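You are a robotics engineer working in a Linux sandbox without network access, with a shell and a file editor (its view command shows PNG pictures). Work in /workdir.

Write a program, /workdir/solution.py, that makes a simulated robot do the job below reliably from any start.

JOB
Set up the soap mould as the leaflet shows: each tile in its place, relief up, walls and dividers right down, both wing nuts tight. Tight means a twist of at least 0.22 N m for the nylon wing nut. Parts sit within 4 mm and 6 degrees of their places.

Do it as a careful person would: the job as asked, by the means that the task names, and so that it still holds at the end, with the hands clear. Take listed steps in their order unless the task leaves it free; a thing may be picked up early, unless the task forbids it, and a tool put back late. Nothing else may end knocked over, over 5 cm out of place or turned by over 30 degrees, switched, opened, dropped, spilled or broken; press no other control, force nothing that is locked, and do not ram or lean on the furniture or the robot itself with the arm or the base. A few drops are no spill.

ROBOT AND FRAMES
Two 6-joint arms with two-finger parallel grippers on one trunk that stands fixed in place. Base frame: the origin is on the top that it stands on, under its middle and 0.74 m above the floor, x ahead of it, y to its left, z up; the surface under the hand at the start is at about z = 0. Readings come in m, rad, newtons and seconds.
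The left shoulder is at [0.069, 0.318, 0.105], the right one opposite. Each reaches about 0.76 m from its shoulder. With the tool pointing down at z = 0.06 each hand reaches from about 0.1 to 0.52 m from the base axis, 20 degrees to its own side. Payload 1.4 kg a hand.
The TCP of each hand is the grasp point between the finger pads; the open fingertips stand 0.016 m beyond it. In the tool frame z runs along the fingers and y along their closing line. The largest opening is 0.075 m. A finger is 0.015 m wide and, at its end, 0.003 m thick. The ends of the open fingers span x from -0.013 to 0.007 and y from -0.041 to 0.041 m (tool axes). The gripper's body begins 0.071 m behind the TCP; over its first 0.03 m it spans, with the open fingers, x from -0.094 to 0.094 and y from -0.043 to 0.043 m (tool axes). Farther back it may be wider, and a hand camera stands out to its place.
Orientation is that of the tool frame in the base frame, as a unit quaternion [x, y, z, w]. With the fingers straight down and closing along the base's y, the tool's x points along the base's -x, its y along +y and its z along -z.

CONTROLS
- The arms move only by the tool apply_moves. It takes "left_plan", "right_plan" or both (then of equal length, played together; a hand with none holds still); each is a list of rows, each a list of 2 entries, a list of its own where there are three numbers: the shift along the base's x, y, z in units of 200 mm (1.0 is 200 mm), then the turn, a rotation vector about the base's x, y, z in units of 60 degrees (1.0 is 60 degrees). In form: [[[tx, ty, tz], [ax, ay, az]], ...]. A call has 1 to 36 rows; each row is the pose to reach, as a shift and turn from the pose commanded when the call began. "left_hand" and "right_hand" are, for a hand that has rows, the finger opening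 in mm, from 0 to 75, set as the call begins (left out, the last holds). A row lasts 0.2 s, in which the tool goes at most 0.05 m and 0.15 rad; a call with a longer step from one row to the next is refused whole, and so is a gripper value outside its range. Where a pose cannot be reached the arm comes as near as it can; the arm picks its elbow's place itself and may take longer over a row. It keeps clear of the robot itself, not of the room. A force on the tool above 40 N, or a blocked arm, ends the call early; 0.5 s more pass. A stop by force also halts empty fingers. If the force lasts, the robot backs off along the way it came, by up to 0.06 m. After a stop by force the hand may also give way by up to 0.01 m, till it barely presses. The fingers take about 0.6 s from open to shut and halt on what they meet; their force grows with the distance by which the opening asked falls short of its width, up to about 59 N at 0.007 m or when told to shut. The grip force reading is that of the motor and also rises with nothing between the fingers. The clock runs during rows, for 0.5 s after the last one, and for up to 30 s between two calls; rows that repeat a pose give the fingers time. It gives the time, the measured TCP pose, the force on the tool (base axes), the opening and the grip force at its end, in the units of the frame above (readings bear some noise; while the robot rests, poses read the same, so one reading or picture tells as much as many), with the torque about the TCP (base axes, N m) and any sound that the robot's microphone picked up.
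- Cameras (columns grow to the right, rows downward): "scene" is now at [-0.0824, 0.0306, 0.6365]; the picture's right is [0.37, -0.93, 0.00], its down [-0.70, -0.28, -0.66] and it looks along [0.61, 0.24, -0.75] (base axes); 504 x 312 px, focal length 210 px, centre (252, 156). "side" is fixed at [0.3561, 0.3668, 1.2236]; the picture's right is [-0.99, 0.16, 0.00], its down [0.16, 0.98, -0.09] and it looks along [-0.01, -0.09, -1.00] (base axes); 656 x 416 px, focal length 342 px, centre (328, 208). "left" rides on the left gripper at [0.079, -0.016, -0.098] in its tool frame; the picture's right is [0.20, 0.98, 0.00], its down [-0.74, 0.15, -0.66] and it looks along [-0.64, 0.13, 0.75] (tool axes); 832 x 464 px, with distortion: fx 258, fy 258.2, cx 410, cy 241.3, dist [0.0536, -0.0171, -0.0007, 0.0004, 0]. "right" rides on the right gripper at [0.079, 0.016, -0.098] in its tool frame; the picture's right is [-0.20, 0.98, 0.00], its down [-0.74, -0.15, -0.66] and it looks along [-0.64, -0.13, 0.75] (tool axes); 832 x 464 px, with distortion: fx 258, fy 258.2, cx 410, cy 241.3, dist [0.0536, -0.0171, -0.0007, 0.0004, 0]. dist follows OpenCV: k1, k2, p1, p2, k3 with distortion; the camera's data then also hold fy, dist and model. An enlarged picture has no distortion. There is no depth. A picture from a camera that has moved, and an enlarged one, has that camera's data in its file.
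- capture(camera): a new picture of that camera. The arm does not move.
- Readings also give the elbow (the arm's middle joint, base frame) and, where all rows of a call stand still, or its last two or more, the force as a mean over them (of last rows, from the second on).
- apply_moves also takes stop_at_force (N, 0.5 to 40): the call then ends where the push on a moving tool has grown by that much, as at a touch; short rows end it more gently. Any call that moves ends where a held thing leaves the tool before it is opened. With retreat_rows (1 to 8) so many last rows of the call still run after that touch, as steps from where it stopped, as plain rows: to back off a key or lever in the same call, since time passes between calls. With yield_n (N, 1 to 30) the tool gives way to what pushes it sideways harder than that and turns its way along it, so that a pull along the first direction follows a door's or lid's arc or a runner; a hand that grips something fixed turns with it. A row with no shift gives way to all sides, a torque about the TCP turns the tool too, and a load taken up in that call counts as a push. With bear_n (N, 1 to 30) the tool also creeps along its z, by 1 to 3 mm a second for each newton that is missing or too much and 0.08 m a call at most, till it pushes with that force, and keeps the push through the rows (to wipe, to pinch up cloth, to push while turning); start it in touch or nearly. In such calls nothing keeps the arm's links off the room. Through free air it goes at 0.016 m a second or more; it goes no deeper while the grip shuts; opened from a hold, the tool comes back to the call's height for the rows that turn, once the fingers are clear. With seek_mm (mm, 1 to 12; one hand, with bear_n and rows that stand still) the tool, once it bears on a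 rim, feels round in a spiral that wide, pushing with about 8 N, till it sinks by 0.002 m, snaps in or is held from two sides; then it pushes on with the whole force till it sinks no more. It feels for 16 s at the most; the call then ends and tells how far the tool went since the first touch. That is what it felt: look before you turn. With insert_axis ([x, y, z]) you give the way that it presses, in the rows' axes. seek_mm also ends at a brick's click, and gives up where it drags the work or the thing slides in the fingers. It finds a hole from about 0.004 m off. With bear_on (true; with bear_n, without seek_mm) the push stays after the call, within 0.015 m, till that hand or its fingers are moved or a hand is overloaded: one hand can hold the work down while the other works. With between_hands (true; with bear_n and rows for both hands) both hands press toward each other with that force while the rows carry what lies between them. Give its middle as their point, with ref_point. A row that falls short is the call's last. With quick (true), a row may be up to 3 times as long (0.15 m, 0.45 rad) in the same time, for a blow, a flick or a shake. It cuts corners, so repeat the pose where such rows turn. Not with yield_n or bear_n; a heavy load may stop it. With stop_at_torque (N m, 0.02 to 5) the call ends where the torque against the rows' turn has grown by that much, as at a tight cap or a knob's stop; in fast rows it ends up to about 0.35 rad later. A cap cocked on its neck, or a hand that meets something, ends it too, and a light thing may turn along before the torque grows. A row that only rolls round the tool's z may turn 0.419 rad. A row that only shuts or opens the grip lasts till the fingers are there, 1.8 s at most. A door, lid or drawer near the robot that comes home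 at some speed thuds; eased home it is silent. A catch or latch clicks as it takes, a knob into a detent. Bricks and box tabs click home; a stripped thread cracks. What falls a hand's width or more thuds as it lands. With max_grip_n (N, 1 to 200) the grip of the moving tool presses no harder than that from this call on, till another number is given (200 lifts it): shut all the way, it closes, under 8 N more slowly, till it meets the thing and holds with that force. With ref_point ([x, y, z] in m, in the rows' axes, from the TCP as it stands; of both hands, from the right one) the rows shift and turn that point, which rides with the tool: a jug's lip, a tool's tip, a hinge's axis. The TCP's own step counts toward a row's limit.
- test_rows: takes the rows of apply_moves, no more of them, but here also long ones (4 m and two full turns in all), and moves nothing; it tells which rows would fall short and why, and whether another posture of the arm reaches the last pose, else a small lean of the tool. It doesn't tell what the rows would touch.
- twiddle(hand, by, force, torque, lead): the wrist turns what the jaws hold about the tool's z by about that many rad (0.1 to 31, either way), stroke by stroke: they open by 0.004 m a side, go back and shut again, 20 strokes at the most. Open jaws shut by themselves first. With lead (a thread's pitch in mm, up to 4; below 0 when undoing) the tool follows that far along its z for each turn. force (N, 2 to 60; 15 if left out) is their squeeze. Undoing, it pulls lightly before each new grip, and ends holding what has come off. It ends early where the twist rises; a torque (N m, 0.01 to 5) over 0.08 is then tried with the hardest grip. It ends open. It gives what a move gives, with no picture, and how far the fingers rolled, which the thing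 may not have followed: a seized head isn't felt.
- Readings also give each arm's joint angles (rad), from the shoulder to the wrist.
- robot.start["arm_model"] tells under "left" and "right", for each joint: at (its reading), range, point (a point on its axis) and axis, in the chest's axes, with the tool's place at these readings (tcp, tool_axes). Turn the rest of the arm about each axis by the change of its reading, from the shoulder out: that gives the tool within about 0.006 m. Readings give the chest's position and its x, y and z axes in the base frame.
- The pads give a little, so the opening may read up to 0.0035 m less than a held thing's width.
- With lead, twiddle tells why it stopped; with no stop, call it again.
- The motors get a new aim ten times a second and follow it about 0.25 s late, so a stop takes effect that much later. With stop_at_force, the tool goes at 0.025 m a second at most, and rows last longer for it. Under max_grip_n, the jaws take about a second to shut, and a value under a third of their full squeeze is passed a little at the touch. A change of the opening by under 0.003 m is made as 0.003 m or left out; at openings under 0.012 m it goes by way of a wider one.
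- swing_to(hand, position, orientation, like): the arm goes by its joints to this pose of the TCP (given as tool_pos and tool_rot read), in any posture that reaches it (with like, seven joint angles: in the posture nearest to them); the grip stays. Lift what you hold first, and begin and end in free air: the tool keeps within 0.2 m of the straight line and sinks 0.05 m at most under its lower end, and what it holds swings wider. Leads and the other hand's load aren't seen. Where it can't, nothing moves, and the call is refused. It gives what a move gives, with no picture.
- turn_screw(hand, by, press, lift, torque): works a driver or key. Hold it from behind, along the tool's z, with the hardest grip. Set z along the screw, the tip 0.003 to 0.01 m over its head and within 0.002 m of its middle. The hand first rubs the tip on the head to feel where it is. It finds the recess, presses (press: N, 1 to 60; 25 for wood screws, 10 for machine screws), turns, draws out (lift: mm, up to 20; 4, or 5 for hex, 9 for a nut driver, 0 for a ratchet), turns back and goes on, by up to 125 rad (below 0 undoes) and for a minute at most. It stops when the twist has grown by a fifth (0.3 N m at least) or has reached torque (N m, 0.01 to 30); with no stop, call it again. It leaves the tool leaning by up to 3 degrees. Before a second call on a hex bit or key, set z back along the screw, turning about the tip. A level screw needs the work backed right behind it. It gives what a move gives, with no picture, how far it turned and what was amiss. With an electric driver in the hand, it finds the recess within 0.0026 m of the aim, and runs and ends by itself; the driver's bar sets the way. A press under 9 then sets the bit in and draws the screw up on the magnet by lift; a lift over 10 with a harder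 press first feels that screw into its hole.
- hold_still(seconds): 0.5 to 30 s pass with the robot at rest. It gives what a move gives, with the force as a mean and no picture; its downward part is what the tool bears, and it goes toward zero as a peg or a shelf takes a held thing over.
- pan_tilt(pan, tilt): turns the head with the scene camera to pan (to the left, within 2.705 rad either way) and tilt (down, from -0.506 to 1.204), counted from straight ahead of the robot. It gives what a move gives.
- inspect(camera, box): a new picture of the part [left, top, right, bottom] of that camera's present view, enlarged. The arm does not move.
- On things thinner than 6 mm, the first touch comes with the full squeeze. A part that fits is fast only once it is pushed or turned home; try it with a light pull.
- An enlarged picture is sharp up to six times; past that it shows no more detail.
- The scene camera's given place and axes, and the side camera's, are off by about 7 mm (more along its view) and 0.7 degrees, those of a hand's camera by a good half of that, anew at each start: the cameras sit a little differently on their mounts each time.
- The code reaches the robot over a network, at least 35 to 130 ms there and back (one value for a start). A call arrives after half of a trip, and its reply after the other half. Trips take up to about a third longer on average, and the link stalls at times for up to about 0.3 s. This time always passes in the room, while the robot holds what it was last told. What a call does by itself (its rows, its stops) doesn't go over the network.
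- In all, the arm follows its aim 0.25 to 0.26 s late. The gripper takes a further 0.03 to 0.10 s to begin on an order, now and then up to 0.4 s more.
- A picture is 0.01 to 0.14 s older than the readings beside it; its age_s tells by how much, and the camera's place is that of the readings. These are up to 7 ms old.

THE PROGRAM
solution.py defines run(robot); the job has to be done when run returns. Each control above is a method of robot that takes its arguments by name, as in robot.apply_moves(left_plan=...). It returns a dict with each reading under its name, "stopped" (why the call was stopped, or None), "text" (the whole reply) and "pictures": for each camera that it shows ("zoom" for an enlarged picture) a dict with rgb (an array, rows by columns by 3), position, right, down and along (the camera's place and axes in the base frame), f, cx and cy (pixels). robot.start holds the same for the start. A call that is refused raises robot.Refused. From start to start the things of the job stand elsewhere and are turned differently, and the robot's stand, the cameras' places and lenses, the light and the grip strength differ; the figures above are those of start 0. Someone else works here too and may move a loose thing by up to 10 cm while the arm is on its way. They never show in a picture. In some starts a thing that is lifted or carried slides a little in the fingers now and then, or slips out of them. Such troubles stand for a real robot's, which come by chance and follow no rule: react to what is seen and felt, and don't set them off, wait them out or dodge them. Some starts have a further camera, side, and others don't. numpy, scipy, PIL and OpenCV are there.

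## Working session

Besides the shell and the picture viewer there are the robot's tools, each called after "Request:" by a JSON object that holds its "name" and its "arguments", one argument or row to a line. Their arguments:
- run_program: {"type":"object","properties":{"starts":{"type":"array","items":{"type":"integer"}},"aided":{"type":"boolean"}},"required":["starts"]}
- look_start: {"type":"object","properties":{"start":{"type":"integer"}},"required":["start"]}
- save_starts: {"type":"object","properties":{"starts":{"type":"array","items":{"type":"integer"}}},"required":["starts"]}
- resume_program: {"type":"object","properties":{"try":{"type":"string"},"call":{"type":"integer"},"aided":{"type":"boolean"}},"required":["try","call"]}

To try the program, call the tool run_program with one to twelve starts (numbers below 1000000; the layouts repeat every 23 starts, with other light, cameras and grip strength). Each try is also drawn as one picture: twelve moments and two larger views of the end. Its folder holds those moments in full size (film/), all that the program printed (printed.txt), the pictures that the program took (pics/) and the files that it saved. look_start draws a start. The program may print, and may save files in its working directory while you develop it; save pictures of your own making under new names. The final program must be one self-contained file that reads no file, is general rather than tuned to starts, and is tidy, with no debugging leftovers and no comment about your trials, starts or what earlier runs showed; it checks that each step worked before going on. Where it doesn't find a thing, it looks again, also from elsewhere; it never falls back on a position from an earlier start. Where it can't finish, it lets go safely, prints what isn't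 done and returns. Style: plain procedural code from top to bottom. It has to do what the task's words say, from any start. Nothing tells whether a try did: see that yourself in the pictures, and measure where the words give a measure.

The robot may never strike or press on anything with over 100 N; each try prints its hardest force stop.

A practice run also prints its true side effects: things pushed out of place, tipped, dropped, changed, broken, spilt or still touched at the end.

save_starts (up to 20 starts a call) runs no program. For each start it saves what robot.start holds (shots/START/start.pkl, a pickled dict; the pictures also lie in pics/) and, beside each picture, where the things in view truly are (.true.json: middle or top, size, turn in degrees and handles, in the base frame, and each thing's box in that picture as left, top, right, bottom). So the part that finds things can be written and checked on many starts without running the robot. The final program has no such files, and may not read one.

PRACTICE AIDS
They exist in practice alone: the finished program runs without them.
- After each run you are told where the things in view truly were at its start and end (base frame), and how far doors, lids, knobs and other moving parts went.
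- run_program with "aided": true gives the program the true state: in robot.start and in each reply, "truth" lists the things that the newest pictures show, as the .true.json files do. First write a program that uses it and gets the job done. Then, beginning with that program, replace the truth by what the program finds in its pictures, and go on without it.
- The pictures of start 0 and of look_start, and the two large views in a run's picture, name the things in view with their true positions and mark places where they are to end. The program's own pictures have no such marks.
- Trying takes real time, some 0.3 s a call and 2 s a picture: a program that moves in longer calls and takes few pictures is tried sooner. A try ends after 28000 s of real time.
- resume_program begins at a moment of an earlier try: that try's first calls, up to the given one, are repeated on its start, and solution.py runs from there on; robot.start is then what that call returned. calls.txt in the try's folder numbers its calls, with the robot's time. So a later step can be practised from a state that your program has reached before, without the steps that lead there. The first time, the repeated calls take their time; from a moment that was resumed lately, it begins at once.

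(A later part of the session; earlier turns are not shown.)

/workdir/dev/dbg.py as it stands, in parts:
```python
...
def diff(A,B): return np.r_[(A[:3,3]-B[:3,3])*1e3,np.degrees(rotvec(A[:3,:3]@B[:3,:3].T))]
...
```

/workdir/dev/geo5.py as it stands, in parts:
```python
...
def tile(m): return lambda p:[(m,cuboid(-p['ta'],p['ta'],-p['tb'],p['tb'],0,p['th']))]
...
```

View /workdir/dev/a.png

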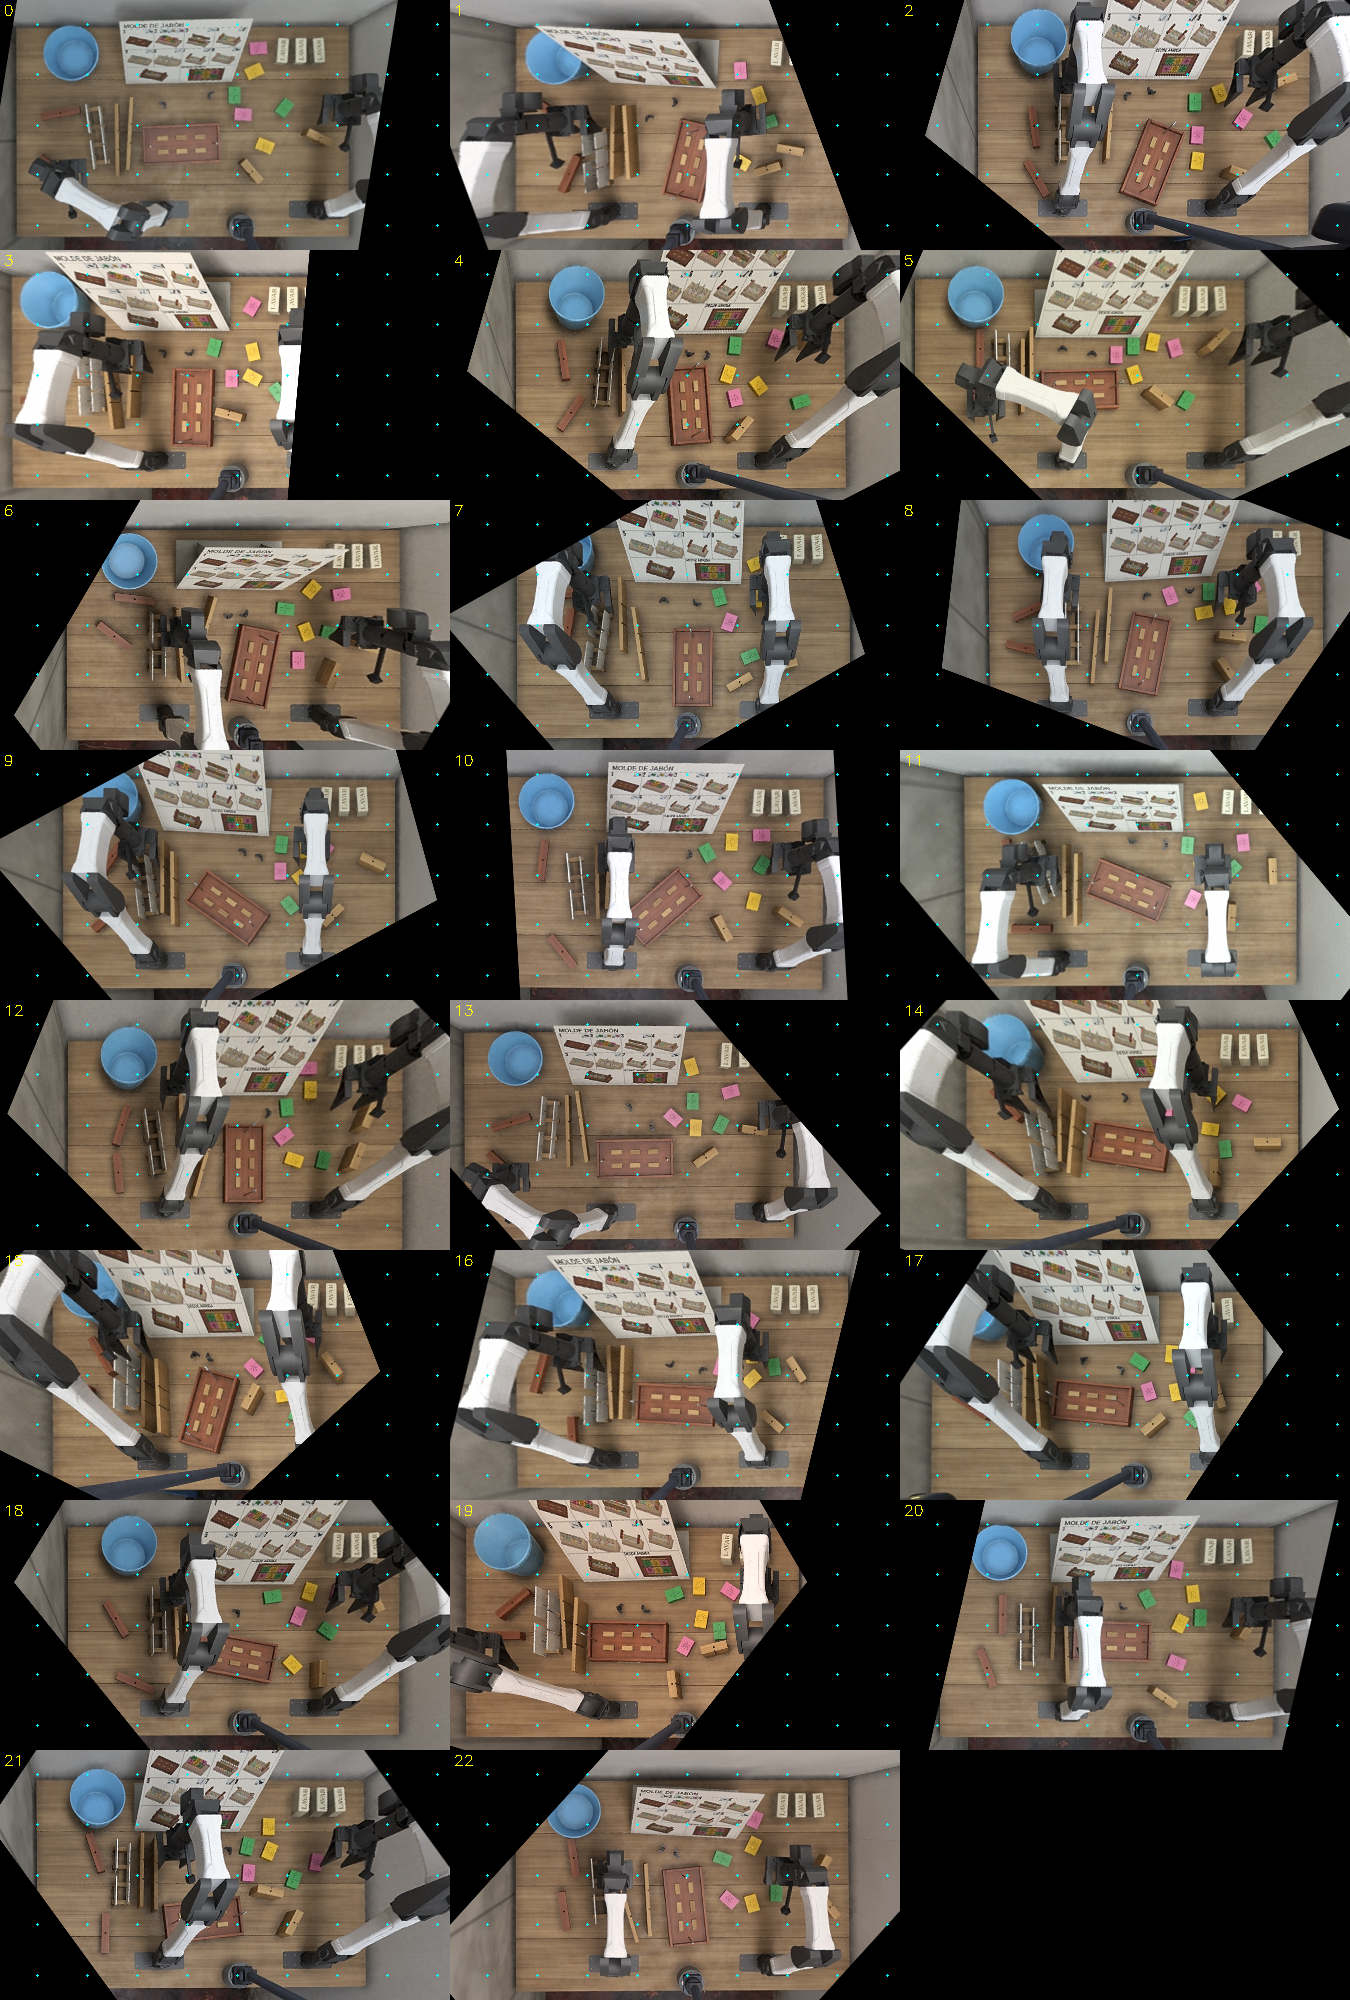

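```bash
mkdir -p /workdir/src; cd /workdir; cat > src/1_geometry.py <<'E'
"""Sets up the soap mould: tiles, side walls, end blocks, dividers, cleats and wing nuts, in the leaflet's order.

Parts are found by fitting their edges to the camera pictures. Part sizes are written in mm, all else is in m and rad.
"""
import cv2
import numpy as np
from scipy.optimize import least_squares
from scipy.spatial import ConvexHull
from scipy.spatial.transform import Rotation


# ---------------------------------------------------------------- poses

def rot(vector):
    return Rotation.from_rotvec(np.array(vector, float)).as_matrix()


def rotvec(R):
    return Rotation.from_matrix(np.array(R)).as_rotvec()


def about(axis, angle):
    angle, i, j = np.asarray(angle, float), (axis + 1) % 3, (axis + 2) % 3
    R = np.zeros(angle.shape + (3, 3))
    R[..., axis, axis] = 1
    R[..., i, i] = R[..., j, j] = np.cos(angle)
    R[..., j, i], R[..., i, j] = np.sin(angle), -np.sin(angle)
    return R


def rx(angle):
    return about(0, angle)


def ry(angle):
    return about(1, angle)


def rz(angle):
    return about(2, angle)


def pose(R=np.eye(3), p=(0, 0, 0)):
    p = np.asarray(p, float)
    T = np.zeros(np.broadcast_shapes(R.shape[:-2], p.shape[:-1]) + (4, 4))
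    T[..., :3, :3], T[..., :3, 3], T[..., 3, 3] = R, p, 1
    return T


def shift(x, y, z):
    return pose(p=(x, y, z))


def inv(T):
    return np.linalg.inv(T)


def apply(T, points):
    return np.asarray(points, float) @ T[:3, :3].T + T[:3, 3]


def nudged(T, d):
    return pose(rot(d[3:]) @ T[:3, :3], T[:3, 3] + d[:3])


def offset(A, B):
    """The shift and turn that take pose B to pose A."""
    return np.r_[A[:3, 3] - B[:3, 3], rotvec(A[:3, :3] @ B[:3, :3].T)]


def turned(T, R, centre):
    return pose(R, centre - R @ centre) @ T


def norm(v):
    return np.linalg.norm(v, axis=-1)


# ---------------------------------------------------------------- the arms

SIDE = {"left": 1.0, "right": -1.0}
ARMS = list(SIDE)
DOWN = np.diag([-1.0, 1.0, -1.0])
Q_LOW = np.array([-2.583, -1.536, 0.035, -1.536, 0.035, -2.059])
Q_HIGH = np.array([3.019, 2.059, 3.054, 1.536, 3.107, 2.059])
Q_REST = np.array([-0.2, -0.6, 1.4, 0.9, np.pi / 2, 0.0])
SHOULDER, UPPER, FORE, FORE_BEND, WRIST = 0.1048, 0.264, np.hypot(0.245, 0.06), np.arctan2(0.06, 0.245), 0.074
TCP_FROM_WRIST = np.array([0.044, 0.0, 0.1662])


def arm_foot(arm):
    return np.array([0.06, 0.3 * SIDE[arm], 0.0])


def forward(arm, q):
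    """Tool poses for joint angles (the last axis of q)."""
    q, s = np.moveaxis(np.asarray(q, float), -1, 0), -SIDE[arm]
    a1, a2, a3 = q[1], q[1] + q[2] - FORE_BEND, q[1] + q[2] + q[3]
    r = 0.02 + UPPER * np.sin(a1) + FORE * np.sin(a2) + WRIST * np.sin(a3)
    z = SHOULDER + UPPER * np.cos(a1) + FORE * np.cos(a2) + WRIST * np.cos(a3)
    R = rz(s * q[0]) @ ry(a3 - np.pi) @ rx(-s * (q[4] - np.pi / 2)) @ rz(-s * q[5]) @ DOWN
    return pose(R, arm_foot(arm) + np.stack([r * np.cos(q[0]), s * r * np.sin(q[0]), z], -1) + R @ TCP_FROM_WRIST)


def inverse(arm, T):
    """Elbow-up joint angles for tool poses, and how far (rad) each stays inside the arm's reach."""
    s = -SIDE[arm]
    wrist = T[..., :3, 3] - T[..., :3, :3] @ TCP_FROM_WRIST - arm_foot(arm)
    yaw = np.arctan2(wrist[..., 1], wrist[..., 0])
    M = rz(-yaw) @ T[..., :3, :3] @ DOWN
    a3 = np.pi + np.arctan2(M[..., 0, 2], M[..., 2, 2])
    r = np.hypot(wrist[..., 0], wrist[..., 1]) - 0.02 - WRIST * np.sin(a3)
    z = wrist[..., 2] - SHOULDER - WRIST * np.cos(a3)
    cosine = (r * r + z * z - UPPER ** 2 - FORE ** 2) / (2 * UPPER * FORE)
    bend = np.arccos(np.clip(cosine, -1, 0.99))
    a1 = np.arctan2(r, z) - np.arctan2(FORE * np.sin(bend), UPPER + FORE * np.cos(bend))
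    q = np.stack([s * yaw, a1, bend + FORE_BEND, a3 - a1 - bend - FORE_BEND,
                  np.pi / 2 + s * np.arcsin(np.clip(M[..., 1, 2], -1, 1)), -s * np.arctan2(M[..., 1, 0], M[..., 1, 1])], -1)
    return q, np.minimum((0.97 - cosine) * 1.5, (r - 0.06) * 5)


def joints_for(job, arm, T):
    """The joint readings that truly bring the tool to the poses T, and their least margin to a limit."""
    q, margin = inverse(arm, T)
    q = q - job["joint_error"][arm]
    return q, np.minimum(margin, np.minimum(q - Q_LOW, Q_HIGH - q).min(-1))


def tool_for(job, arm, q):
    return forward(arm, q + job["joint_error"][arm])

E
cat > src/2_shapes.py <<'E'

# ---------------------------------------------------------------- shapes, made of convex solids

COLOURS = {"table": (150, 126, 95), "red": (150, 86, 66), "pine": (200, 163, 106), "white": (225, 228, 228),
           "pink": (228, 125, 175), "yellow": (235, 188, 45), "green": (62, 155, 80), "steel": (165, 168, 172),
           "hole": (45, 30, 20), "black": (48, 47, 48), "room": (150, 150, 150), "unknown": (128, 128, 128)}
MATERIALS = list(COLOURS)
ALBEDO = np.array(list(COLOURS.values()), float)


def cuboid(x0, x1, y0, y1, z0, z1):
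    return [(x, y, z) for x in (x0, x1) for y in (y0, y1) for z in (z0, z1)]


def bevelled(x0, x1, y0, y1, z0, z1):
    (x0, x1), (y0, y1) = sorted((x0, x1)), sorted((y0, y1))
    return cuboid(x0, x1, y0, y1, z0, z1 - 3) + cuboid(x0 + 1.5, x1 - 1.5, y0 + 1.5, y1 - 1.5, z1, z1)[::2]


def ring(x, z, radius, n=12):
    return [(x + radius * np.cos(a), radius * np.sin(a), z) for a in np.arange(n) * 2 * np.pi / n]


def bore(top, radius):
    return "hole", ring(0, top - 1, radius) + ring(0, top + 0.05, radius)


def shape(solids):
    """Packs (material, corners in mm) pairs into planes for ray casting, boxes and points along the edges."""
    planes, points, tangents = [], [], []
    for _, corners in solids:
        corners = np.array(corners, float) / 1000
        faces = ConvexHull(corners).equations
        faces = faces[np.unique(np.round(faces, 5) + 0.0, axis=0, return_index=True)[1]]
        on = (np.abs(corners @ faces[:, :3].T + faces[:, 3]) < 2e-6).astype(int)
        for i, j in zip(*np.nonzero(np.triu(on @ on.T >= 2, 1))):
            n = max(int(norm(corners[j] - corners[i]) / 0.001), 1)
            points.append(corners[i] + (np.arange(n)[:, None] + 0.5) / n * (corners[j] - corners[i]))
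            tangents.append(np.tile((corners[j] - corners[i]) / n, (n, 1)))
        planes.append(faces)
    boxes = np.array([[np.min(corners, 0), np.max(corners, 0)] for _, corners in solids]) / 1000
    return {"planes": planes, "material": [MATERIALS.index(m) for m, _ in solids], "points": np.vstack(points),
            "tangents": np.vstack(tangents), "boxes": boxes, "box": np.array([boxes[:, 0].min(0), boxes[:, 1].max(0)])}


FLOOR, STUD_X, STUD_TOP, GROOVE_X = 18, 122.8, 94, 36.5


def base_solids():
    solids = [("red", cuboid(-152, 152, -78, 78, 6, FLOOR)), ("unknown", cuboid(-152, 152, -78, 78, 0, 6))]
    for k in (-1, 1):
        x = k * STUD_X
        solids += [("red", bevelled(-152, 152, k * 78, k * 66.3, FLOOR, FLOOR + 9)),
                   ("red", bevelled(k * 152, k * 140.6, -66.3, 66.3, FLOOR, FLOOR + 9)),
                   ("steel", ring(x, 79, 3) + ring(x, STUD_TOP - 1, 3) + ring(x, STUD_TOP, 2)),
                   ("unknown", ring(x, FLOOR, 3, 6) + ring(x, 79, 3, 6))]
        solids += [("pine", bevelled(x - 22, x + 22, k * 16.5, k * 36.5, FLOOR, FLOOR + 6)) for x in (-73, 0, 73)]
    return solids


def between_grooves(half_length, half_groove):
    a, b = GROOVE_X - half_groove, GROOVE_X + half_groove
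    return [(-half_length, -b), (-a, a), (b, half_length)]


def finger_solids(k):
    def section(z, back, thickness):
        return [(x, k * y, z) for x in (back, 7.5) for y in (0.3, thickness + 0.3)]
    return [section(16, -5, 2.8) + section(-12.7, -27.6, 7.8), section(-12.7, -27.6, 7.8) + section(-60, -48, 27.6)]


WING = [(6.5, 1), (12.5, 3), (19, 12), (19, 19), (15.5, 21.5), (5, 10)]
SHAPES = {
    "base": shape(base_solids()),
    "leaf": shape([("green", cuboid(-33.5, 33.5, -23.5, 23.5, 0, 13))]),
    "sun": shape([("yellow", cuboid(-33.5, 33.5, -23.5, 23.5, 0, 13))]),
    "flower": shape([("pink", cuboid(-33.5, 33.5, -23.5, 23.5, 0, 13))]),
    "wall": shape([("pine", cuboid(-140, 140, -2, 7, 0, 50))]
                  + [("pine", cuboid(a, b, -7, -2, 0, 50)) for a, b in between_grooves(140, 2.9)]),
    "block": shape([("pine", cuboid(-10, 15, -51, 51, 0, 50)), bore(50, 3.75)]
                   + [("pine", cuboid(-15, -10, k * 2.9, k * 51, 0, 50)) for k in (-1, 1)]),
    "long divider": shape([("white", cuboid(-111.5, 111.5, -2, 2, 0, 25))]
                          + [("white", cuboid(a, b, -2, 2, 25, 50)) for a, b in between_grooves(111.5, 2.7)]),
    "short divider": shape([("white", cuboid(-55.5, 55.5, -2, 2, 25, 50))]
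                           + [("white", cuboid(k * 2.7, k * 55.5, -2, 2, 0, 25)) for k in (-1, 1)]),
    "cleat": shape([("red", cuboid(-15, 15, -78, 78, 10, 24)), bore(24, 3.85)]
                   + [("red", cuboid(-15, 15, k * 68, k * 78, 0, 10)) for k in (-1, 1)]),
    "nut": shape([("black", ring(0, 0, 7) + ring(0, 10.5, 7))]
                 + [("black", [(k * x, y, z) for x, z in WING for y in (-1.9, 1.9)]) for k in (-1, 1)]),
}
TILES = ("leaf", "sun", "flower")
FINGERS = {k: shape([("black", corners) for corners in finger_solids(k)]) for k in (-1, 1)}
FINGER_MASKS = {k: shape([("unknown", [(x + np.sign(x) * 1.2, y + k * (1 if abs(y) > 1 else -1), z + 1.2) for x, y, z in corners])
                          for corners in finger_solids(k)]) for k in (-1, 1)}
PALM_MASK = shape([("unknown", cuboid(-80, 10, -60, 60, -110, -56))])
ARM_MASK = shape([("unknown", cuboid(-90, 10, -70, 70, -100, -56)), ("unknown", cuboid(-85, 0, -45, 45, -270, -100)),
                  ("unknown", cuboid(60, 105, -38, 38, -125, -78))])


def place_on_base(x, y, z, yaw):
    return pose(rz(yaw), np.array([x, y, z]) / 1000)


# The leaflet's steps. Each lists (kind, pose on the base); the tile pattern looks the same from either long side.
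STEPS = [
    [(kind, place_on_base(k * x, k * 26.5, FLOOR, 0)) for k in (-1, 1) for x, kind in zip((-73, 0, 73), TILES)],
    [("wall", place_on_base(0, 59, FLOOR, 0)), ("wall", place_on_base(0, -59, FLOOR, np.pi))],
    [("block", place_on_base(STUD_X, 0, FLOOR, 0)), ("block", place_on_base(-STUD_X, 0, FLOOR, np.pi))],
    [("long divider", place_on_base(0, 0, FLOOR, 0))],
    [("short divider", place_on_base(k * GROOVE_X, 0, FLOOR, np.pi / 2)) for k in (-1, 1)],
    [("cleat", place_on_base(k * STUD_X, 0, FLOOR + 40, 0)) for k in (-1, 1)],
    [("nut", place_on_base(k * STUD_X, 0, FLOOR + 64, 0)) for k in (-1, 1)],
]

# How high above its seat a part first meets the mould.
ENTRY = {"leaf": 0.006, "sun": 0.006, "flower": 0.006, "wall": 0.013, "block": 0.076, "long divider": 0.05,
         "short divider": 0.05, "cleat": 0.026, "nut": 0.012}


def middle(kind):
    return SHAPES[kind]["box"].mean(0)


def alike(kind):
    """The turns that leave a part looking the same."""
    half_turn = ry(np.pi) if kind == "wall" else rx(np.pi) if kind == "block" else rz(np.pi)
    return [np.eye(4), turned(np.eye(4), half_turn, middle(kind))]


def resting(kind, R, x=0.0, y=0.0):
    """The pose of a part that is turned by R and lies on the bench with its middle over x, y."""
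    centre = R @ middle(kind)
    return pose(R, [x - centre[0], y - centre[1], -(SHAPES[kind]["points"] @ R[2]).min()])

E
cat > src/4_planning.py <<'E'

# ---------------------------------------------------------------- keeping clear of things

def grid(xs, ys, zs, radius):
    return np.array([(x, y, z, radius) for x in xs for y in ys for z in zs], float) / 1000


def finger_balls():
    """Balls (x, y, z, radius) that cover a finger; y counts outward from its pad."""
    balls = []
    for z in (15.5, 13, 10, 7, 4, 1, -2.5, -6, -10):
        back, thickness = -5 - 0.79 * (16 - z), 3.1 + 0.174 * (16 - z)
        balls.append(grid(np.linspace(back + 0.5, 7, int((7 - back) / 5) + 2), (0.8, thickness - 0.5), [z], 0.5))
    for z, back, thickness in ((-16, -30, 9), (-23, -34, 12), (-31, -40, 15), (-39, -48, 19), (-47, -58, 23), (-55, -72, 27)):
        balls.append(grid(np.linspace(back + 3, 5, int((7 - back) / 9) + 2), (3.5, thickness - 3), [z], 4.5))
    return np.vstack(balls)


FINGER_BALLS = finger_balls()
PALM_BALLS = np.vstack([grid(np.linspace(-80, -6, 5), np.linspace(-42, 42, 5), [-80], 17),
                        grid([-44], [0], (-120, -160, -200, -240), 50), grid((15, 35, 55), (-8, 8), [-122], 16)])


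def hand_balls(arm, opening):
    camera = grid([83], [-16 * SIDE[arm]], [-103], 25)
    return np.vstack([(FINGER_BALLS + [0, opening / 2, 0, 0]) * [1, k, 1, 1] for k in (-1, 1)] + [PALM_BALLS, camera])


def part_balls(kind, in_hand):
    low, high = SHAPES[kind]["box"] * 1000
    balls = grid(*[np.linspace(a, b, int((b - a) / 12) + 2) for a, b in zip(low, high)], 0)
    balls[:, :3] = apply(in_hand, balls[:, :3])
    return balls


def block_at(T, box):
    """An obstacle: the box (low corner, high corner) in the frame T."""
    box = np.asarray(box, float)
    T, half = T @ pose(p=box.mean(0)), (box[1] - box[0]) / 2
    extent = np.abs(T[:3, :3]) @ half
    return T, half, T[:3, 3] - extent, T[:3, 3] + extent


ROBOT_BLOCKS = ([block_at(pose(), [[-0.15, -0.045, 0], [0.02, 0.045, 0.7]]), block_at(pose(), [[-0.05, -0.055, 0], [0.055, 0.055, 0.04]])]
                + [block_at(pose(p=arm_foot(arm)), box) for arm in ARMS
                   for box in ([[-0.05, -0.05, 0], [0.06, 0.05, 0.15]], [[-0.04, -0.1, 0], [0.04, 0.1, 0.022]])])


def obstacles(job, without=()):
    blocks = ROBOT_BLOCKS + job["clutter"]
    for name, T in job["poses"].items():
        if name not in without:
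            solid = SHAPES[job["kind"][name]]
            blocks = blocks + [block_at(T, box) for box in (solid["boxes"] if name == "base" else [solid["box"]])]
    return blocks


def clearance(poses, balls, blocks, most=0.04, bench=True):
    """For each pose, the least gap between the balls that it carries and the bench or the blocks."""
    points = balls[:, :3] @ poses[:, :3, :3].transpose(0, 2, 1) + poses[:, None, :3, 3]
    radius = np.broadcast_to(balls[:, 3], points.shape[:2])
    gap = np.minimum((points[..., 2] - radius).min(1), most) if bench else np.full(len(poses), most)
    low, high = (points - radius[..., None]).min(1) - most, (points + radius[..., None]).max(1) + most
    for T, half, block_low, block_high in blocks:
        near = np.nonzero((low < block_high).all(1) & (high > block_low).all(1))[0]
        if len(near):
            out = np.abs((points[near] - T[:3, 3]) @ T[:3, :3]) - half
            gap[near] = np.minimum(gap[near], (norm(np.maximum(out, 0)) + np.minimum(out.max(2), 0) - radius[near]).min(1))
    return gap


def route(job, arm, start, end, balls, blocks):
    """A list of joint angles from start to end that goes up, across and down again, and the room along it."""
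    def rise(q, height):
        T = tool_for(job, arm, q)
        steps = np.arange(0.01, height - T[2, 3], 0.01)
        higher = joints_for(job, arm, pose(p=np.outer(steps, [0, 0, 1])) @ T)[0]
        return np.vstack([q, np.clip(higher, Q_LOW + 0.02, Q_HIGH - 0.02)])

    def across(a, b):
        return np.linspace(a, b, int(np.abs(b - a).max() / 0.035) + 2)

    best = None
    for height, drawn_in in ((0, 0), (0.07, 0), (0.11, 0), (0.15, 0), (0.19, 0), (0.24, 0), (0.19, 0.5), (0.24, 0.5), (0.3, 0), (0.3, 0.9)):
        up, down = rise(start, height), rise(end, height)[::-1]
        corners = [up[-1], down[0]]
        if drawn_in:
            corners[1:1] = [q + drawn_in * np.array([0, 1, 1, 0, 0, 0]) * ([0, -0.5, 1.9, 0, 0, 0] - q) for q in corners]
        path = np.vstack([up] + [across(a, b) for a, b in zip(corners, corners[1:])] + [down])
        tools = tool_for(job, arm, path)
        room = clearance(tools, balls, blocks)
        gone = np.r_[0, np.cumsum(norm(np.diff(tools[:, :3, 3], axis=0)) + 0.1 * norm(np.diff(path[:, 3:], axis=0)))]
        wanted = np.minimum(0.02, np.minimum(room[0] - 0.002 + 0.2 * gone, room[-1] - 0.002 + 0.2 * (gone[-1] - gone)))
        lack = (wanted - room).max()
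        if best is None or lack < best[0] - 0.001:
            best = lack, path, room
        if lack <= 0.001:
            break
    return best[1:]


# ---------------------------------------------------------------- grasps

def grasps_across(kind, axis, box, anchors, angles, least_area):
    """Tool poses in a part's frame that close along axis on the box (mm), the fingertips at the anchors."""
    box, found = np.array(box, float).reshape(3, 2).T / 1000, []
    pad = np.array([(x, 0, z) for z in np.arange(15, -20, -2.0) for x in np.arange(6.5, -5 - 0.79 * (16 - z), -2.0)]) / 1000
    closing, first = np.eye(3)[axis], np.eye(3)[2 if axis < 2 else 0]
    for sign in (-1, 1):
        for angle in angles:
            along = rot(closing * angle) @ -first
            R = np.c_[np.cross(sign * closing, along), sign * closing, along]
            for anchor in anchors(along):
                T = pose(R, np.array(anchor) / 1000 - R @ [0.001, 0, 0.016])
                touch = apply(T, pad)
                touch = touch[((touch >= box[0]) & (touch <= box[1])).all(1)]
                if len(touch) * 4 >= least_area:
                    lever = touch.mean(0) - middle(kind)
                    lever[2] *= 0.3
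                    span = max(SHAPES[kind]["box"][1] - SHAPES[kind]["box"][0])
                    cost = 100 / min(len(touch) * 4, 330) + (norm(lever) / (0.012 + 0.12 * span)) ** 2
                    found.append((T, box[1, axis] - box[0, axis], cost + 1.5 * (box[1, axis] - box[0, axis] > 0.06)))
    return found


def grasp_table(kind):
    def at(xs, ys, zs):
        return lambda along: [(x, y, z) for x in xs for y in ys for z in zs]

    def on_wings(along):
        if abs(along[2]) > 0.9:
            return [(0, 0, 15.5 + 9 * along[2])]
        return [(0, 0, 0) + np.array([0, along[1], along[2]]) * 0 + [0, np.sign(along[1]) * (6.3 - 6.2 * abs(along[2])), 15.5 + 6.2 * np.sign(along[2]) * abs(along[1]) * (abs(along[2]) > 0.1)]]

    angles = np.radians(np.arange(0, 360, 7.5 if kind == "nut" else 10))
    if kind in TILES:
        box = (-33.5, 33.5, -23.5, 23.5, 0, 13)
        ways = [(1, box, at((-18, 0, 18), [0], (3.8, 6.5, 9.2)), 70), (0, box, at([0], (-10, 0, 10), (3.8, 6.5, 9.2)), 70)]
    elif kind == "wall":
        ways = [(1, (-140, 140, -7, 7, 0, 50), at((-85, -60, -18, 0, 18, 60, 85), [0], [25]), 150)]
    elif kind == "block":
        ways = [(0, (-15, 15, -51, 51, 0, 50), at([0], (-30, -15, 0, 15, 30), (18, 25, 32)), 150)]
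    elif kind == "long divider":
        ways = [(1, (-111.5, 111.5, -2, 2, 0, 50), at((-70, -12, 0, 12, 70), [0], (18, 25, 32)), 150)]
    elif kind == "short divider":
        ways = [(1, (-55.5, 55.5, -2, 2, 0, 50), at((-36, -28, -20, -12, 12, 20, 28, 36), [0], (18, 27, 34)), 150)]
    elif kind == "cleat":
        ways = [(0, (-15, 15, -78, 78, 10, 24), at([0], (-60, -40, -20, 0, 20, 40, 60), (13, 16, 19)), 90)]
    else:
        ways = [(0, (-19, 19, -7, 7, 10, 21), on_wings, 20)]
    found = [g for axis, box, anchors, area in ways for g in grasps_across(kind, axis, box, anchors, angles, area)]
    tools, widths, costs = (np.array(column) for column in zip(*found))
    body = np.vstack([PALM_BALLS] + [hand_balls(arm, 0)[-1:] for arm in ARMS])
    free = clearance(tools, body, [block_at(pose(), SHAPES[kind]["box"])], bench=False) > 0.001
    return {"tool": tools[free], "width": widths[free], "cost": costs[free]}


GRASPS = {kind: grasp_table(kind) for kind in ENTRY}
BACK_OFF = shift(0, 0, -0.045)


def jaws_open(width):
    return min(width + 0.018, 0.075)


def reach_cost(job, arm, tools, lift):
    """What it costs an arm to work at these tool poses and above them; infinite where it cannot."""
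    margin = np.min([joints_for(job, arm, T)[1] for T in (tools, shift(0, 0, lift) @ tools, tools @ shift(0, 0, -0.025))], 0)
    lean = np.arccos(np.clip(-tools[..., 2, 2], -1, 1))
    return np.where((margin > 0.025) & (lean < 1.1), 0.1 / np.clip(margin + 0.02, 0.01, 0.3) + (lean / 0.6) ** 2, np.inf)


def grasp_costs(job, name, T, blocks, seat=False, only=None):
    """The cost of each grasp (arms by grasps) for taking or leaving a part at the pose T."""
    kind = job["kind"][name]
    table = GRASPS[kind]
    tools = T @ table["tool"]
    costs = np.array([reach_cost(job, arm, tools, ENTRY[kind] + 0.008 if seat else 0.025) for arm in ARMS]) + table["cost"] / 2
    if only is not None:
        costs[~only] = np.inf
    for row, arm in zip(costs, ARMS):
        for width in np.unique(table["width"][np.isfinite(row)]):
            k = np.nonzero(np.isfinite(row) & (table["width"] == width))[0]
            balls = hand_balls(arm, width + (0.0 if seat else 0.012))
            room = np.min([clearance(P, balls, blocks, 0.006) for P in (tools[k], tools[k] @ shift(0, 0, -0.02), tools[k] @ BACK_OFF)], 0)
            row[k] += np.where(room > 0.0002, 0.6 * (1 - room / 0.006) ** 2, np.inf)
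    return costs


def spots_for(job, name, blocks):
    """Free places on the bench where a part can be put down: pairs of its pose when let go and its pose at rest."""
    kind = job["kind"][name]
    rests = [(np.eye(3), np.eye(3))]
    if kind == "nut":
        rests = [(rx(a), np.eye(3)) for a in np.radians([-15, 0, 15])] + [(rx(k * np.pi / 2),) * 2 for k in (1,)]
    places = [(x, y) for x in np.arange(0.14, 0.53, 0.035) for y in np.arange(-0.36, 0.5, 0.04)]
    shifts, spots = pose(p=np.c_[places, np.zeros(len(places))]), []
    balls = part_balls(kind, pose())
    for yaw in np.arange(12) * np.pi / 6:
        for held, rest in rests:
            held, rest = (shifts @ resting(kind, rz(yaw) @ R) for R in (held, rest))
            room = clearance(rest, balls, blocks, bench=False)
            spots += [(held[k], rest[k], 2 * (1 - room[k] / 0.04) ** 2) for k in np.nonzero(room > 0.014)[0]]
    spots = [spots[k] for k in np.random.default_rng(0).permutation(len(spots))[:900]]
    return [np.array(column) for column in zip(*spots)]


def seat_poses(job, kind, seat):
    turns = [pose(rz(a)) for a in np.arange(12) * np.pi / 6] if kind == "nut" else alike(kind)
    return [job["poses"]["base"] @ seat @ turn for turn in turns]


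def seat_costs(job, name, seat, blocks):
    goals = seat_poses(job, job["kind"][name], seat)
    return goals, np.array([grasp_costs(job, name, goal, blocks, seat=True) for goal in goals])


def plan_by_way_of_bench(job, name, taking, leaving, blocks):
    """The first of several moves that bring a part to its seat with new grips in between, or None."""
    kind = job["kind"][name]
    table = GRASPS[kind]
    spots = spots_for(job, name, blocks)
    if not spots:
        return None
    held, rest, cramped = spots
    useful = [np.argsort(np.where(np.isfinite(row), row, 99))[:min(np.isfinite(row).sum(), 25)] for row in np.vstack([taking, leaving])]
    for more in (0, 100):
        k = np.unique(np.concatenate(useful + [np.argsort(table["cost"] + np.random.default_rng(0).random(len(table["cost"])))[:more * 2]]))
        put, take = [], []
        for costs, poses in ((put, held), (take, rest)):
            tools = poses[:, None] @ table["tool"][k]
            over_bench = {}
            for n, T in enumerate(poses):
                key = tuple(np.round(T[2], 4))
                if key not in over_bench:
                    over_bench[key] = clearance(tools[n], hand_balls("left", 0.05), []) > 0.0002
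            clear = np.array([over_bench[tuple(np.round(T[2], 4))] for T in poses])
            costs += [np.where(clear, reach_cost(job, arm, tools, 0.025) + table["cost"][k] / 2, np.inf) for arm in ARMS]
        put, take = np.stack(put, 1), np.stack(take, 1)
        to_go = leaving[:, k]
        for hops in range(2, 5 if more else 3):
            onward = take + to_go
            total = (taking[:, k] + put).min((1, 2)) + onward.min((1, 2)) + cramped
            best = None
            for n in np.argsort(total)[:40]:
                if not np.isfinite(total[n]) or (best and best["cost"] < total[n] + 1.0):
                    break
                only = np.zeros(taking.shape, bool)
                only[:, k] = np.isfinite(onward[n])
                after = (grasp_costs(job, name, rest[n], blocks, only=only)[:, k] + to_go).min()
                first = taking + grasp_costs(job, name, held[n], blocks, only=np.isfinite(taking))
                cost = first.min() + after + cramped[n]
                if np.isfinite(cost) and (not best or cost < best["cost"]):
                    a, g = np.unravel_index(first.argmin(), first.shape)
                    best = {"name": name, "arm": ARMS[a], "grasp": g, "goal": held[n], "rest": rest[n], "seat": None, "cost": cost, "hops": hops}
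            if best:
                return best
            to_go = (put + (onward.min((1, 2)) + cramped)[:, None, None]).min(0)
    return None


def plan_move(job, names, seats):
    """The best next move for one of the named parts toward one of the seats (kind, pose on the base), or None."""
    options, known = [], {}
    for name in names:
        blocks = obstacles(job, [name])
        taking = grasp_costs(job, name, job["poses"][name], blocks)
        for n, (kind, seat) in enumerate(seats):
            if kind == job["kind"][name]:
                if n not in known:
                    known[n] = seat_costs(job, name, seat, blocks)
                goals, leaving = known[n]
                total = taking + leaving
                k, a, g = np.unravel_index(total.argmin(), total.shape)
                plan = {"name": name, "arm": ARMS[a], "grasp": g, "goal": goals[k], "rest": goals[k], "seat": n, "cost": total.min(), "hops": 1}
                options.append((plan, taking, leaving.min(0), blocks))
    options.sort(key=lambda option: (option[0]["cost"], option[1].min() + option[2].min()))
    if options and options[0][0]["cost"] < 9:
        return options[0][0]
    for plan, taking, leaving, blocks in options:
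        if np.isfinite(taking.min() + leaving.min()):
            detour = plan_by_way_of_bench(job, plan["name"], taking, leaving, blocks)
            if detour and detour["cost"] / 2 + 2 < plan["cost"]:
                return detour
            if np.isfinite(plan["cost"]):
                return plan
    return None

E
cat > dev/off1.py <<'E'
import time,json,sys
t=time.time()
for f in ['1_geometry','2_shapes','4_planning']: exec(open(f'src/{f}.py').read())
print('load',time.time()-t,{k:len(v['cost']) for k,v in GRASPS.items()})
NAME={'mould base':'base','side wall':'wall','end block':'block','long divider':'long divider','short divider':'short divider','clamp cleat':'cleat','sun tile':'sun','leaf tile':'leaf','flower tile':'flower'}
LAY=json.load(open('dev/layouts.json'))
def truth_job(s):
    job={'poses':{},'kind':{},'clutter':[],'joint_error':{a:np.zeros(6) for a in ARMS}}
    for k,t in enumerate(LAY[str(s)]):
        kind=NAME[t['name']]; n='base' if kind=='base' else f'{kind} {k}'
        job['kind'][n]=kind; job['poses'][n]=pose(rz(np.radians(t['yaw'])),t['centre'][:2]+[t['foot_top_z'][0]])
        if 'div' in kind: job['clutter'].append(block_at(job['poses'][n],[[-t['size'][0]/2,-0.028,-0.005],[t['size'][0]/2,0.028,0.015]]))
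    b=job['poses']['base']; y0=b[1,3]
    job['clutter'].append(block_at(pose(),[[0.57,y0-0.2,0],[0.75,y0+0.2,0.15]])); job['clutter'].append(block_at(pose(),[[0.61,y0-0.2,0],[0.75,y0+0.2,0.3]]))
    rng=np.random.default_rng(s)
    for k in range(2):
        for _ in range(100):
            T=resting('nut',rz(rng.uniform(0,6.3))@rx(np.pi/2),rng.uniform(0.44,0.53),y0+rng.uniform(-0.1,0.12))
            if clearance(T[None],part_balls('nut',pose()),obstacles(job),bench=False)[0]>0.02: break
        job['kind'][f'nut {k}']='nut'; job['poses'][f'nut {k}']=T
    return job
if __name__=='__main__':
  for s in [int(a) for a in sys.argv[1:]] or range(23):
    job=truth_job(s); t=time.time(); out=[]
    placed=set()
    for step in STEPS:
        seats=list(step); kinds={k for k,_ in seats}
        for it in range(20):
            names=[n for n,k in job['kind'].items() if k in kinds and n not in placed]
            if not seats: break
            p=plan_move(job,names,seats)
            if p is None:
                out.append('FAIL '+str([(n,job['poses'][n][:2,3].round(2).tolist(),round(float(np.degrees(np.arctan2(job['poses'][n][1,0],job['poses'][n][0,0]))))) for n in names]))
                for n in names:
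                    i=[i for i,(k,_) in enumerate(seats) if k==job['kind'][n]][0]; job['poses'][n]=job['poses']['base']@seats.pop(i)[1]
                break
            G=GRASPS[job['kind'][p['name']]]['tool'][p['grasp']]
            lean=np.degrees(np.arccos(-(p['goal']@G)[2,2]))
            out.append(f"{p['name'][:2]}{p['arm'][0].upper()}{lean:.0f}:{p['cost']:.0f}"+('*'*(p['hops']-1)))
            job['poses'][p['name']]=p['rest']
            if p['seat'] is not None: seats.pop(p['seat']); placed.add(p['name'])
    print(s,f'{time.time()-t:.0f}s',' '.join(out),flush=True)
E
python dev/off1.py 0 1 2
```

```text
load 0.8570680618286133 {'leaf': 1128, 'sun': 1128, 'flower': 1128, 'wall': 240, 'block': 1008, 'long divider': 620, 'short divider': 1536, 'cleat': 954, 'nut': 96}
0 14s suL10:2 flL20:3 leR20:3 leL30:4 suR40:8* suL0:2 FAIL [('flower 5', [0.7, -0.07], -86)] waL0:1 waL0:1 blL10:1 blR30:3 loL0:1 shL0:2 shL10:2 clL10:2 clL40:5 nuL0:8* nuL45:5 nuL15:8* nuL45:5
1 15s flR0:1 suR0:1 leR0:2 leR20:3 suR10:3 FAIL [('flower 5', [0.62, -0.21], 4)] waL0:1 waL10:1 blR10:1 blR10:2 loL10:1 shL10:2 shL20:5 clL0:1 clL30:3 nuR45:6* nuR8:1 FAIL [('nut 0', [0.53, -0.1], -175)]
2 18s flR0:1 suR0:1 flR0:2 leR0:2 suR10:2 leR20:3 waL0:1 waL0:7 blR10:1 blR20:4* blR10:1 loL10:1 shL10:2 shL10:2 clL0:1 clL20:3 nuR0:8* nuR45:5 nuL15:9* nuR45:5
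```

```bash
cd /workdir; export OMP_NUM_THREADS=1; (python dev/off1.py 3 4 5 6 7 8 9 10 11 12 > /tmp/a.txt &  python dev/off1.py 13 14 15 16 17 18 19 20 21 22 > /tmp/b.txt; wait); cat /tmp/a.txt /tmp/b.txt
```

```text
load 0.8086569309234619 {'leaf': 1128, 'sun': 1128, 'flower': 1128, 'wall': 240, 'block': 1008, 'long divider': 620, 'short divider': 1536, 'cleat': 954, 'nut': 96}
3 18s flL0:2 suL0:2 leR10:3 suR20:5 leL30:5* leL0:2 FAIL [('flower 5', [0.67, -0.07], 150)] waL0:1 waL10:5 blL10:1 blR10:3* blR20:2 loL0:1 shL0:2 shL10:2 clL20:2 clL30:5* clL0:1 nuL0:8* nuL45:5 FAIL [('nut 0', [0.47, 0.18], 41)]
4 13s flR0:1 suR0:1 leR0:2 suR0:2 flR20:3 leR30:4 waL0:1 waL0:1 blR10:1 blR20:2 loL10:1 shL10:2 shL10:2 clL0:2 clL20:2 nuL45:8* nuL8:1 FAIL [('nut 1', [0.49, -0.01], 29)]
5 13s suL0:2 flL10:2 leL30:3 leL30:4 suR40:7 flR10:4* flL0:2 waL0:1 waL0:1 blL10:1 blR10:2* blL10:1 loL10:1 shL0:2 shL20:2 clL0:2 clL30:3 nuL0:8* nuL45:5 FAIL [('nut 0', [0.52, 0.26], -69)]
6 15s flR0:1 suR0:1 leR0:2 leR20:3 flR20:3 suR30:5 waL0:1 waL10:3 blR10:1 blR0:2* blR10:1 loL10:1 shL10:2 shL10:2 clL0:2 clL20:3 nuL53:6 FAIL [('nut 1', [0.52, -0.01], 135)]
7 14s flR0:1 leR0:2 suR20:3 flR20:3 leR30:4 FAIL [('sun 14', [0.64, -0.27], 113)] waL0:1 waL0:1 blR10:1 blR10:2 loL10:1 shL10:2 shL10:2 clL0:1 clL20:2 nuL45:5 nuL8:9* nuR45:5
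8 15s leR0:1 suR0:1 suR0:2 flR20:3 leR30:4 flR30:4 waL0:1 waR20:2 blR10:1 blR10:3* blR20:2 loL10:1 shL10:2 shL10:2 clL0:1 clL20:3 nuR8:8* nuR45:5 FAIL [('nut 0', [0.53, -0.04], -75)]
9 16s flR0:1 suR0:1 leR0:2 suR10:2 flR20:3 leR30:4 waL0:1 waL0:1 blR0:1 blR0:2* blL10:1 loL0:1 shL0:2 shL10:2 clL0:2 clL10:2 nuL45:5 FAIL [('nut 1', [0.52, 0.13], -79)]
10 17s leR0:1 suR0:2 flR10:2 suR10:3 leR30:4 flR20:5 waL0:1 waL0:3* waR0:1 blL0:2 blR10:2 loL0:1 shL0:2 shL0:2 clL0:2 clL10:3 nuL0:8* nuR45:5 FAIL [('nut 1', [0.48, 0.04], 54)]
11 16s flR0:1 leR0:2 suR0:2 flR20:3 leR30:4 suR40:6 waL0:1 waL10:1 blR10:1 blR10:2* blL10:1 loL0:1 shL10:2 shL10:2 clL10:2 clL20:2 nuR15:8* nuR45:5 FAIL [('nut 0', [0.48, 0.07], 46)]
12 13s flR0:1 suR0:1 leR0:2 suR10:2 leR20:3 FAIL [('flower 5', [0.62, -0.26], 91)] waL0:1 waL0:1 blR10:1 blR0:3* blR20:2 loL10:1 shL0:2 shL10:2 clL0:1 clL10:2 FAIL [('nut 0', [0.51, -0.06], 91), ('nut 1', [0.46, -0.05], 65)]
load 0.8009443283081055 {'leaf': 1128, 'sun': 1128, 'flower': 1128, 'wall': 240, 'block': 1008, 'long divider': 620, 'short divider': 1536, 'cleat': 954, 'nut': 96}
13 15s flL0:1 leR10:2 suL10:2 leL30:5 flR20:7* flL20:3 FAIL [('sun 14', [0.64, -0.03], -164)] waL0:1 waL0:1 blL10:1 blR0:2* blL10:1 loL0:1 shL0:2 shL10:2 clL10:2 clL10:3 nuL45:5 nuL0:8* nuR45:5
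14 16s flR0:1 suR0:2 leR0:2 suR10:2 flR20:3 leR20:3 waL10:1 waL0:6 blR10:1 blR20:3* blL10:1 loL10:1 shL10:2 shL10:2 clL0:1 clL20:2 nuL15:8* nuL45:5 FAIL [('nut 1', [0.52, 0.03], -85)]
15 19s suR0:1 leR0:1 flR0:2 flR20:3 suR20:4 leR20:6* leL0:2 waL0:1 waL10:6 blL10:1 blR0:2* blL10:1 loL0:1 shL0:2 shL10:2 clL0:1 clL10:2 nuL8:8* nuR53:5 FAIL [('nut 0', [0.52, 0.08], -110)]
16 17s flR0:1 suR0:1 leR0:2 suR0:2 leR30:3 flR40:5 waL0:1 waL0:2* waL0:1 blR10:1 blR0:2* blL10:1 loL10:1 shL0:2 shL10:2 clL0:1 clL20:2 nuL45:5 nuL0:8* nuL45:5
17 14s flL0:1 flR10:2 leR10:2 suR20:3 leL0:3 suR30:5 waL0:1 waL0:1 blL10:1 blR0:2* blL10:1 loL0:1 shL0:2 shL0:2 clL0:2 clL20:3 nuL0:8* nuL45:5 nuL0:8* nuL45:6
18 17s flR0:1 suR0:1 leR0:2 suR10:2 flR20:3 leR20:3 waL0:1 waL0:2* waL0:1 blR10:1 blR20:3* blL10:1 loL10:1 shL0:2 shL10:2 clL0:1 clL20:3 nuR38:10* nuR53:6 FAIL [('nut 1', [0.52, 0.06], 30)]
19 12s flL0:1 suL20:3 leR20:3 flR30:4 suR40:6 leL40:8 waL0:1 waL0:1 blL10:1 blL10:1 loL0:1 shL0:2 shL10:2 clL20:2 FAIL [('cleat 1', [0.47, 0.68], 39)] nuL0:8* nuL45:5 nuL15:8* nuR45:5
20 13s leR0:2 flR10:2 suR10:2 leL30:4 suR20:4 FAIL [('flower 5', [0.62, -0.14], 170)] waL0:1 waL10:3 blL10:1 blR0:3* blR10:2 loL0:1 shL0:2 shL10:2 clL0:1 clL10:2 FAIL [('nut 0', [0.47, 0.04], 101), ('nut 1', [0.51, 0.11], -106)]
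21 17s leR0:1 flR0:2 suR10:2 flR20:3 leR30:4 suR40:6 waL0:1 waL0:2* waL0:1 blL20:2 blR0:3* blL0:2 loL0:1 shL0:2 shL10:2 clL0:1 clL20:2 nuL45:5 nuL30:9* nuR53:5
22 12s flR0:1 suR0:1 leR0:2 suR10:2 leR20:3 flR40:9* flR10:3 waL0:1 waL10:1 blR10:1 blR10:3* blL20:2 loL10:1 shL10:2 shL10:2 clL0:1 clL20:2 nuL45:5 FAIL [('nut 1', [0.51, -0.01], 133)]
```

```bash
cd /workdir; cat > dev/exp6.py <<'E'
import pickle
np.set_printoptions(precision=1,suppress=True,linewidth=200)
def run(robot):
    S=dict(robot.start); a='right'
    def tool(): return pose(Rotation.from_quat(S[a+'_tool_rot']).as_matrix(),S[a+'_tool_pos'])
    def qnow(): return inverse(a,tool())[0]
    st={'C':tool()}
    def send(Ts,**kw):
        C=st['C']
        rows=[[((P[:3,3]-C[:3,3])/0.2).tolist(),(rotvec(P[:3,:3]@C[:3,:3].T)/np.radians(60)).tolist()] for P in Ts]
        S.update(robot.apply_moves(right_plan=rows,**kw)); st['C']=Ts[-1]
    def swing(T):
        S.update(robot.swing_to(hand=a,position=T[:3,3].tolist(),orientation=Rotation.from_matrix(T[:3,:3]).as_quat().tolist())); st['C']=T
    rng=np.random.default_rng(1); rec={}
    for pi,T0 in enumerate([pose(rz(0.5)@DOWN,[0.38,-0.2,0.10]),pose(rz(0.1)@ry(-0.35)@DOWN,[0.52,-0.22,0.09])]):
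        swing(T0)
        if pi==0: print(S['text'])
        for mode in ('naive','vertical','all','slow','deadband'):
            for trial in range(3):
                T=shift(*rng.normal(size=3)*0.004)@T0; q=inverse(a,T)[0]
                up=inverse(a,shift(0,0,0.01)@T)[0]-q
                send([shift(0,0,0.03)@T]*2+[shift(0,0,0.02)@T,shift(0,0,0.01)@T,T])
                c=q.copy(); errs=[]
                for it in range(7):
                    e=q-qnow(); errs.append(offset(tool(),T)*1e3)
                    if mode=='naive': c=c+e; send([forward(a,c)])
                    elif mode=='deadband':
                        c=qnow()+e+np.where(np.abs(e)>0.0015,np.sign(e),0)*np.array([4,7,5,3.5,6,5])*1e-3; send([forward(a,c)])
                    else:
                        b=up if mode=='vertical' else np.where(up<0,-1,1)*np.maximum(np.abs(up),0.022)
                        c=c+e*(0.8 if it<2 else 0.5)
                        fs=(1,1,0.5,0) if mode!='slow' else (1,1,0.7,0.5,0.35,0.2,0.1,0)
                        send([forward(a,c+b*f) for f in fs])
                errs.append(offset(tool(),T)*1e3)
                P=tool(); d=inverse(a,shift(0,0,-0.004)@T)[0]-q
                send([forward(a,c+d*f) for f in (0.5,1)]); drift=offset(tool(),P)*1e3
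                errs=np.array(errs)
                print(pi,mode,'lat',np.hypot(errs[:,0],errs[:,1]),'z',errs[-3:,2],'yaw',errs[-3:,5],'drift',drift)
E
cat src/1_geometry.py dev/exp6.py > solution.py
```

```text
(no output)
```

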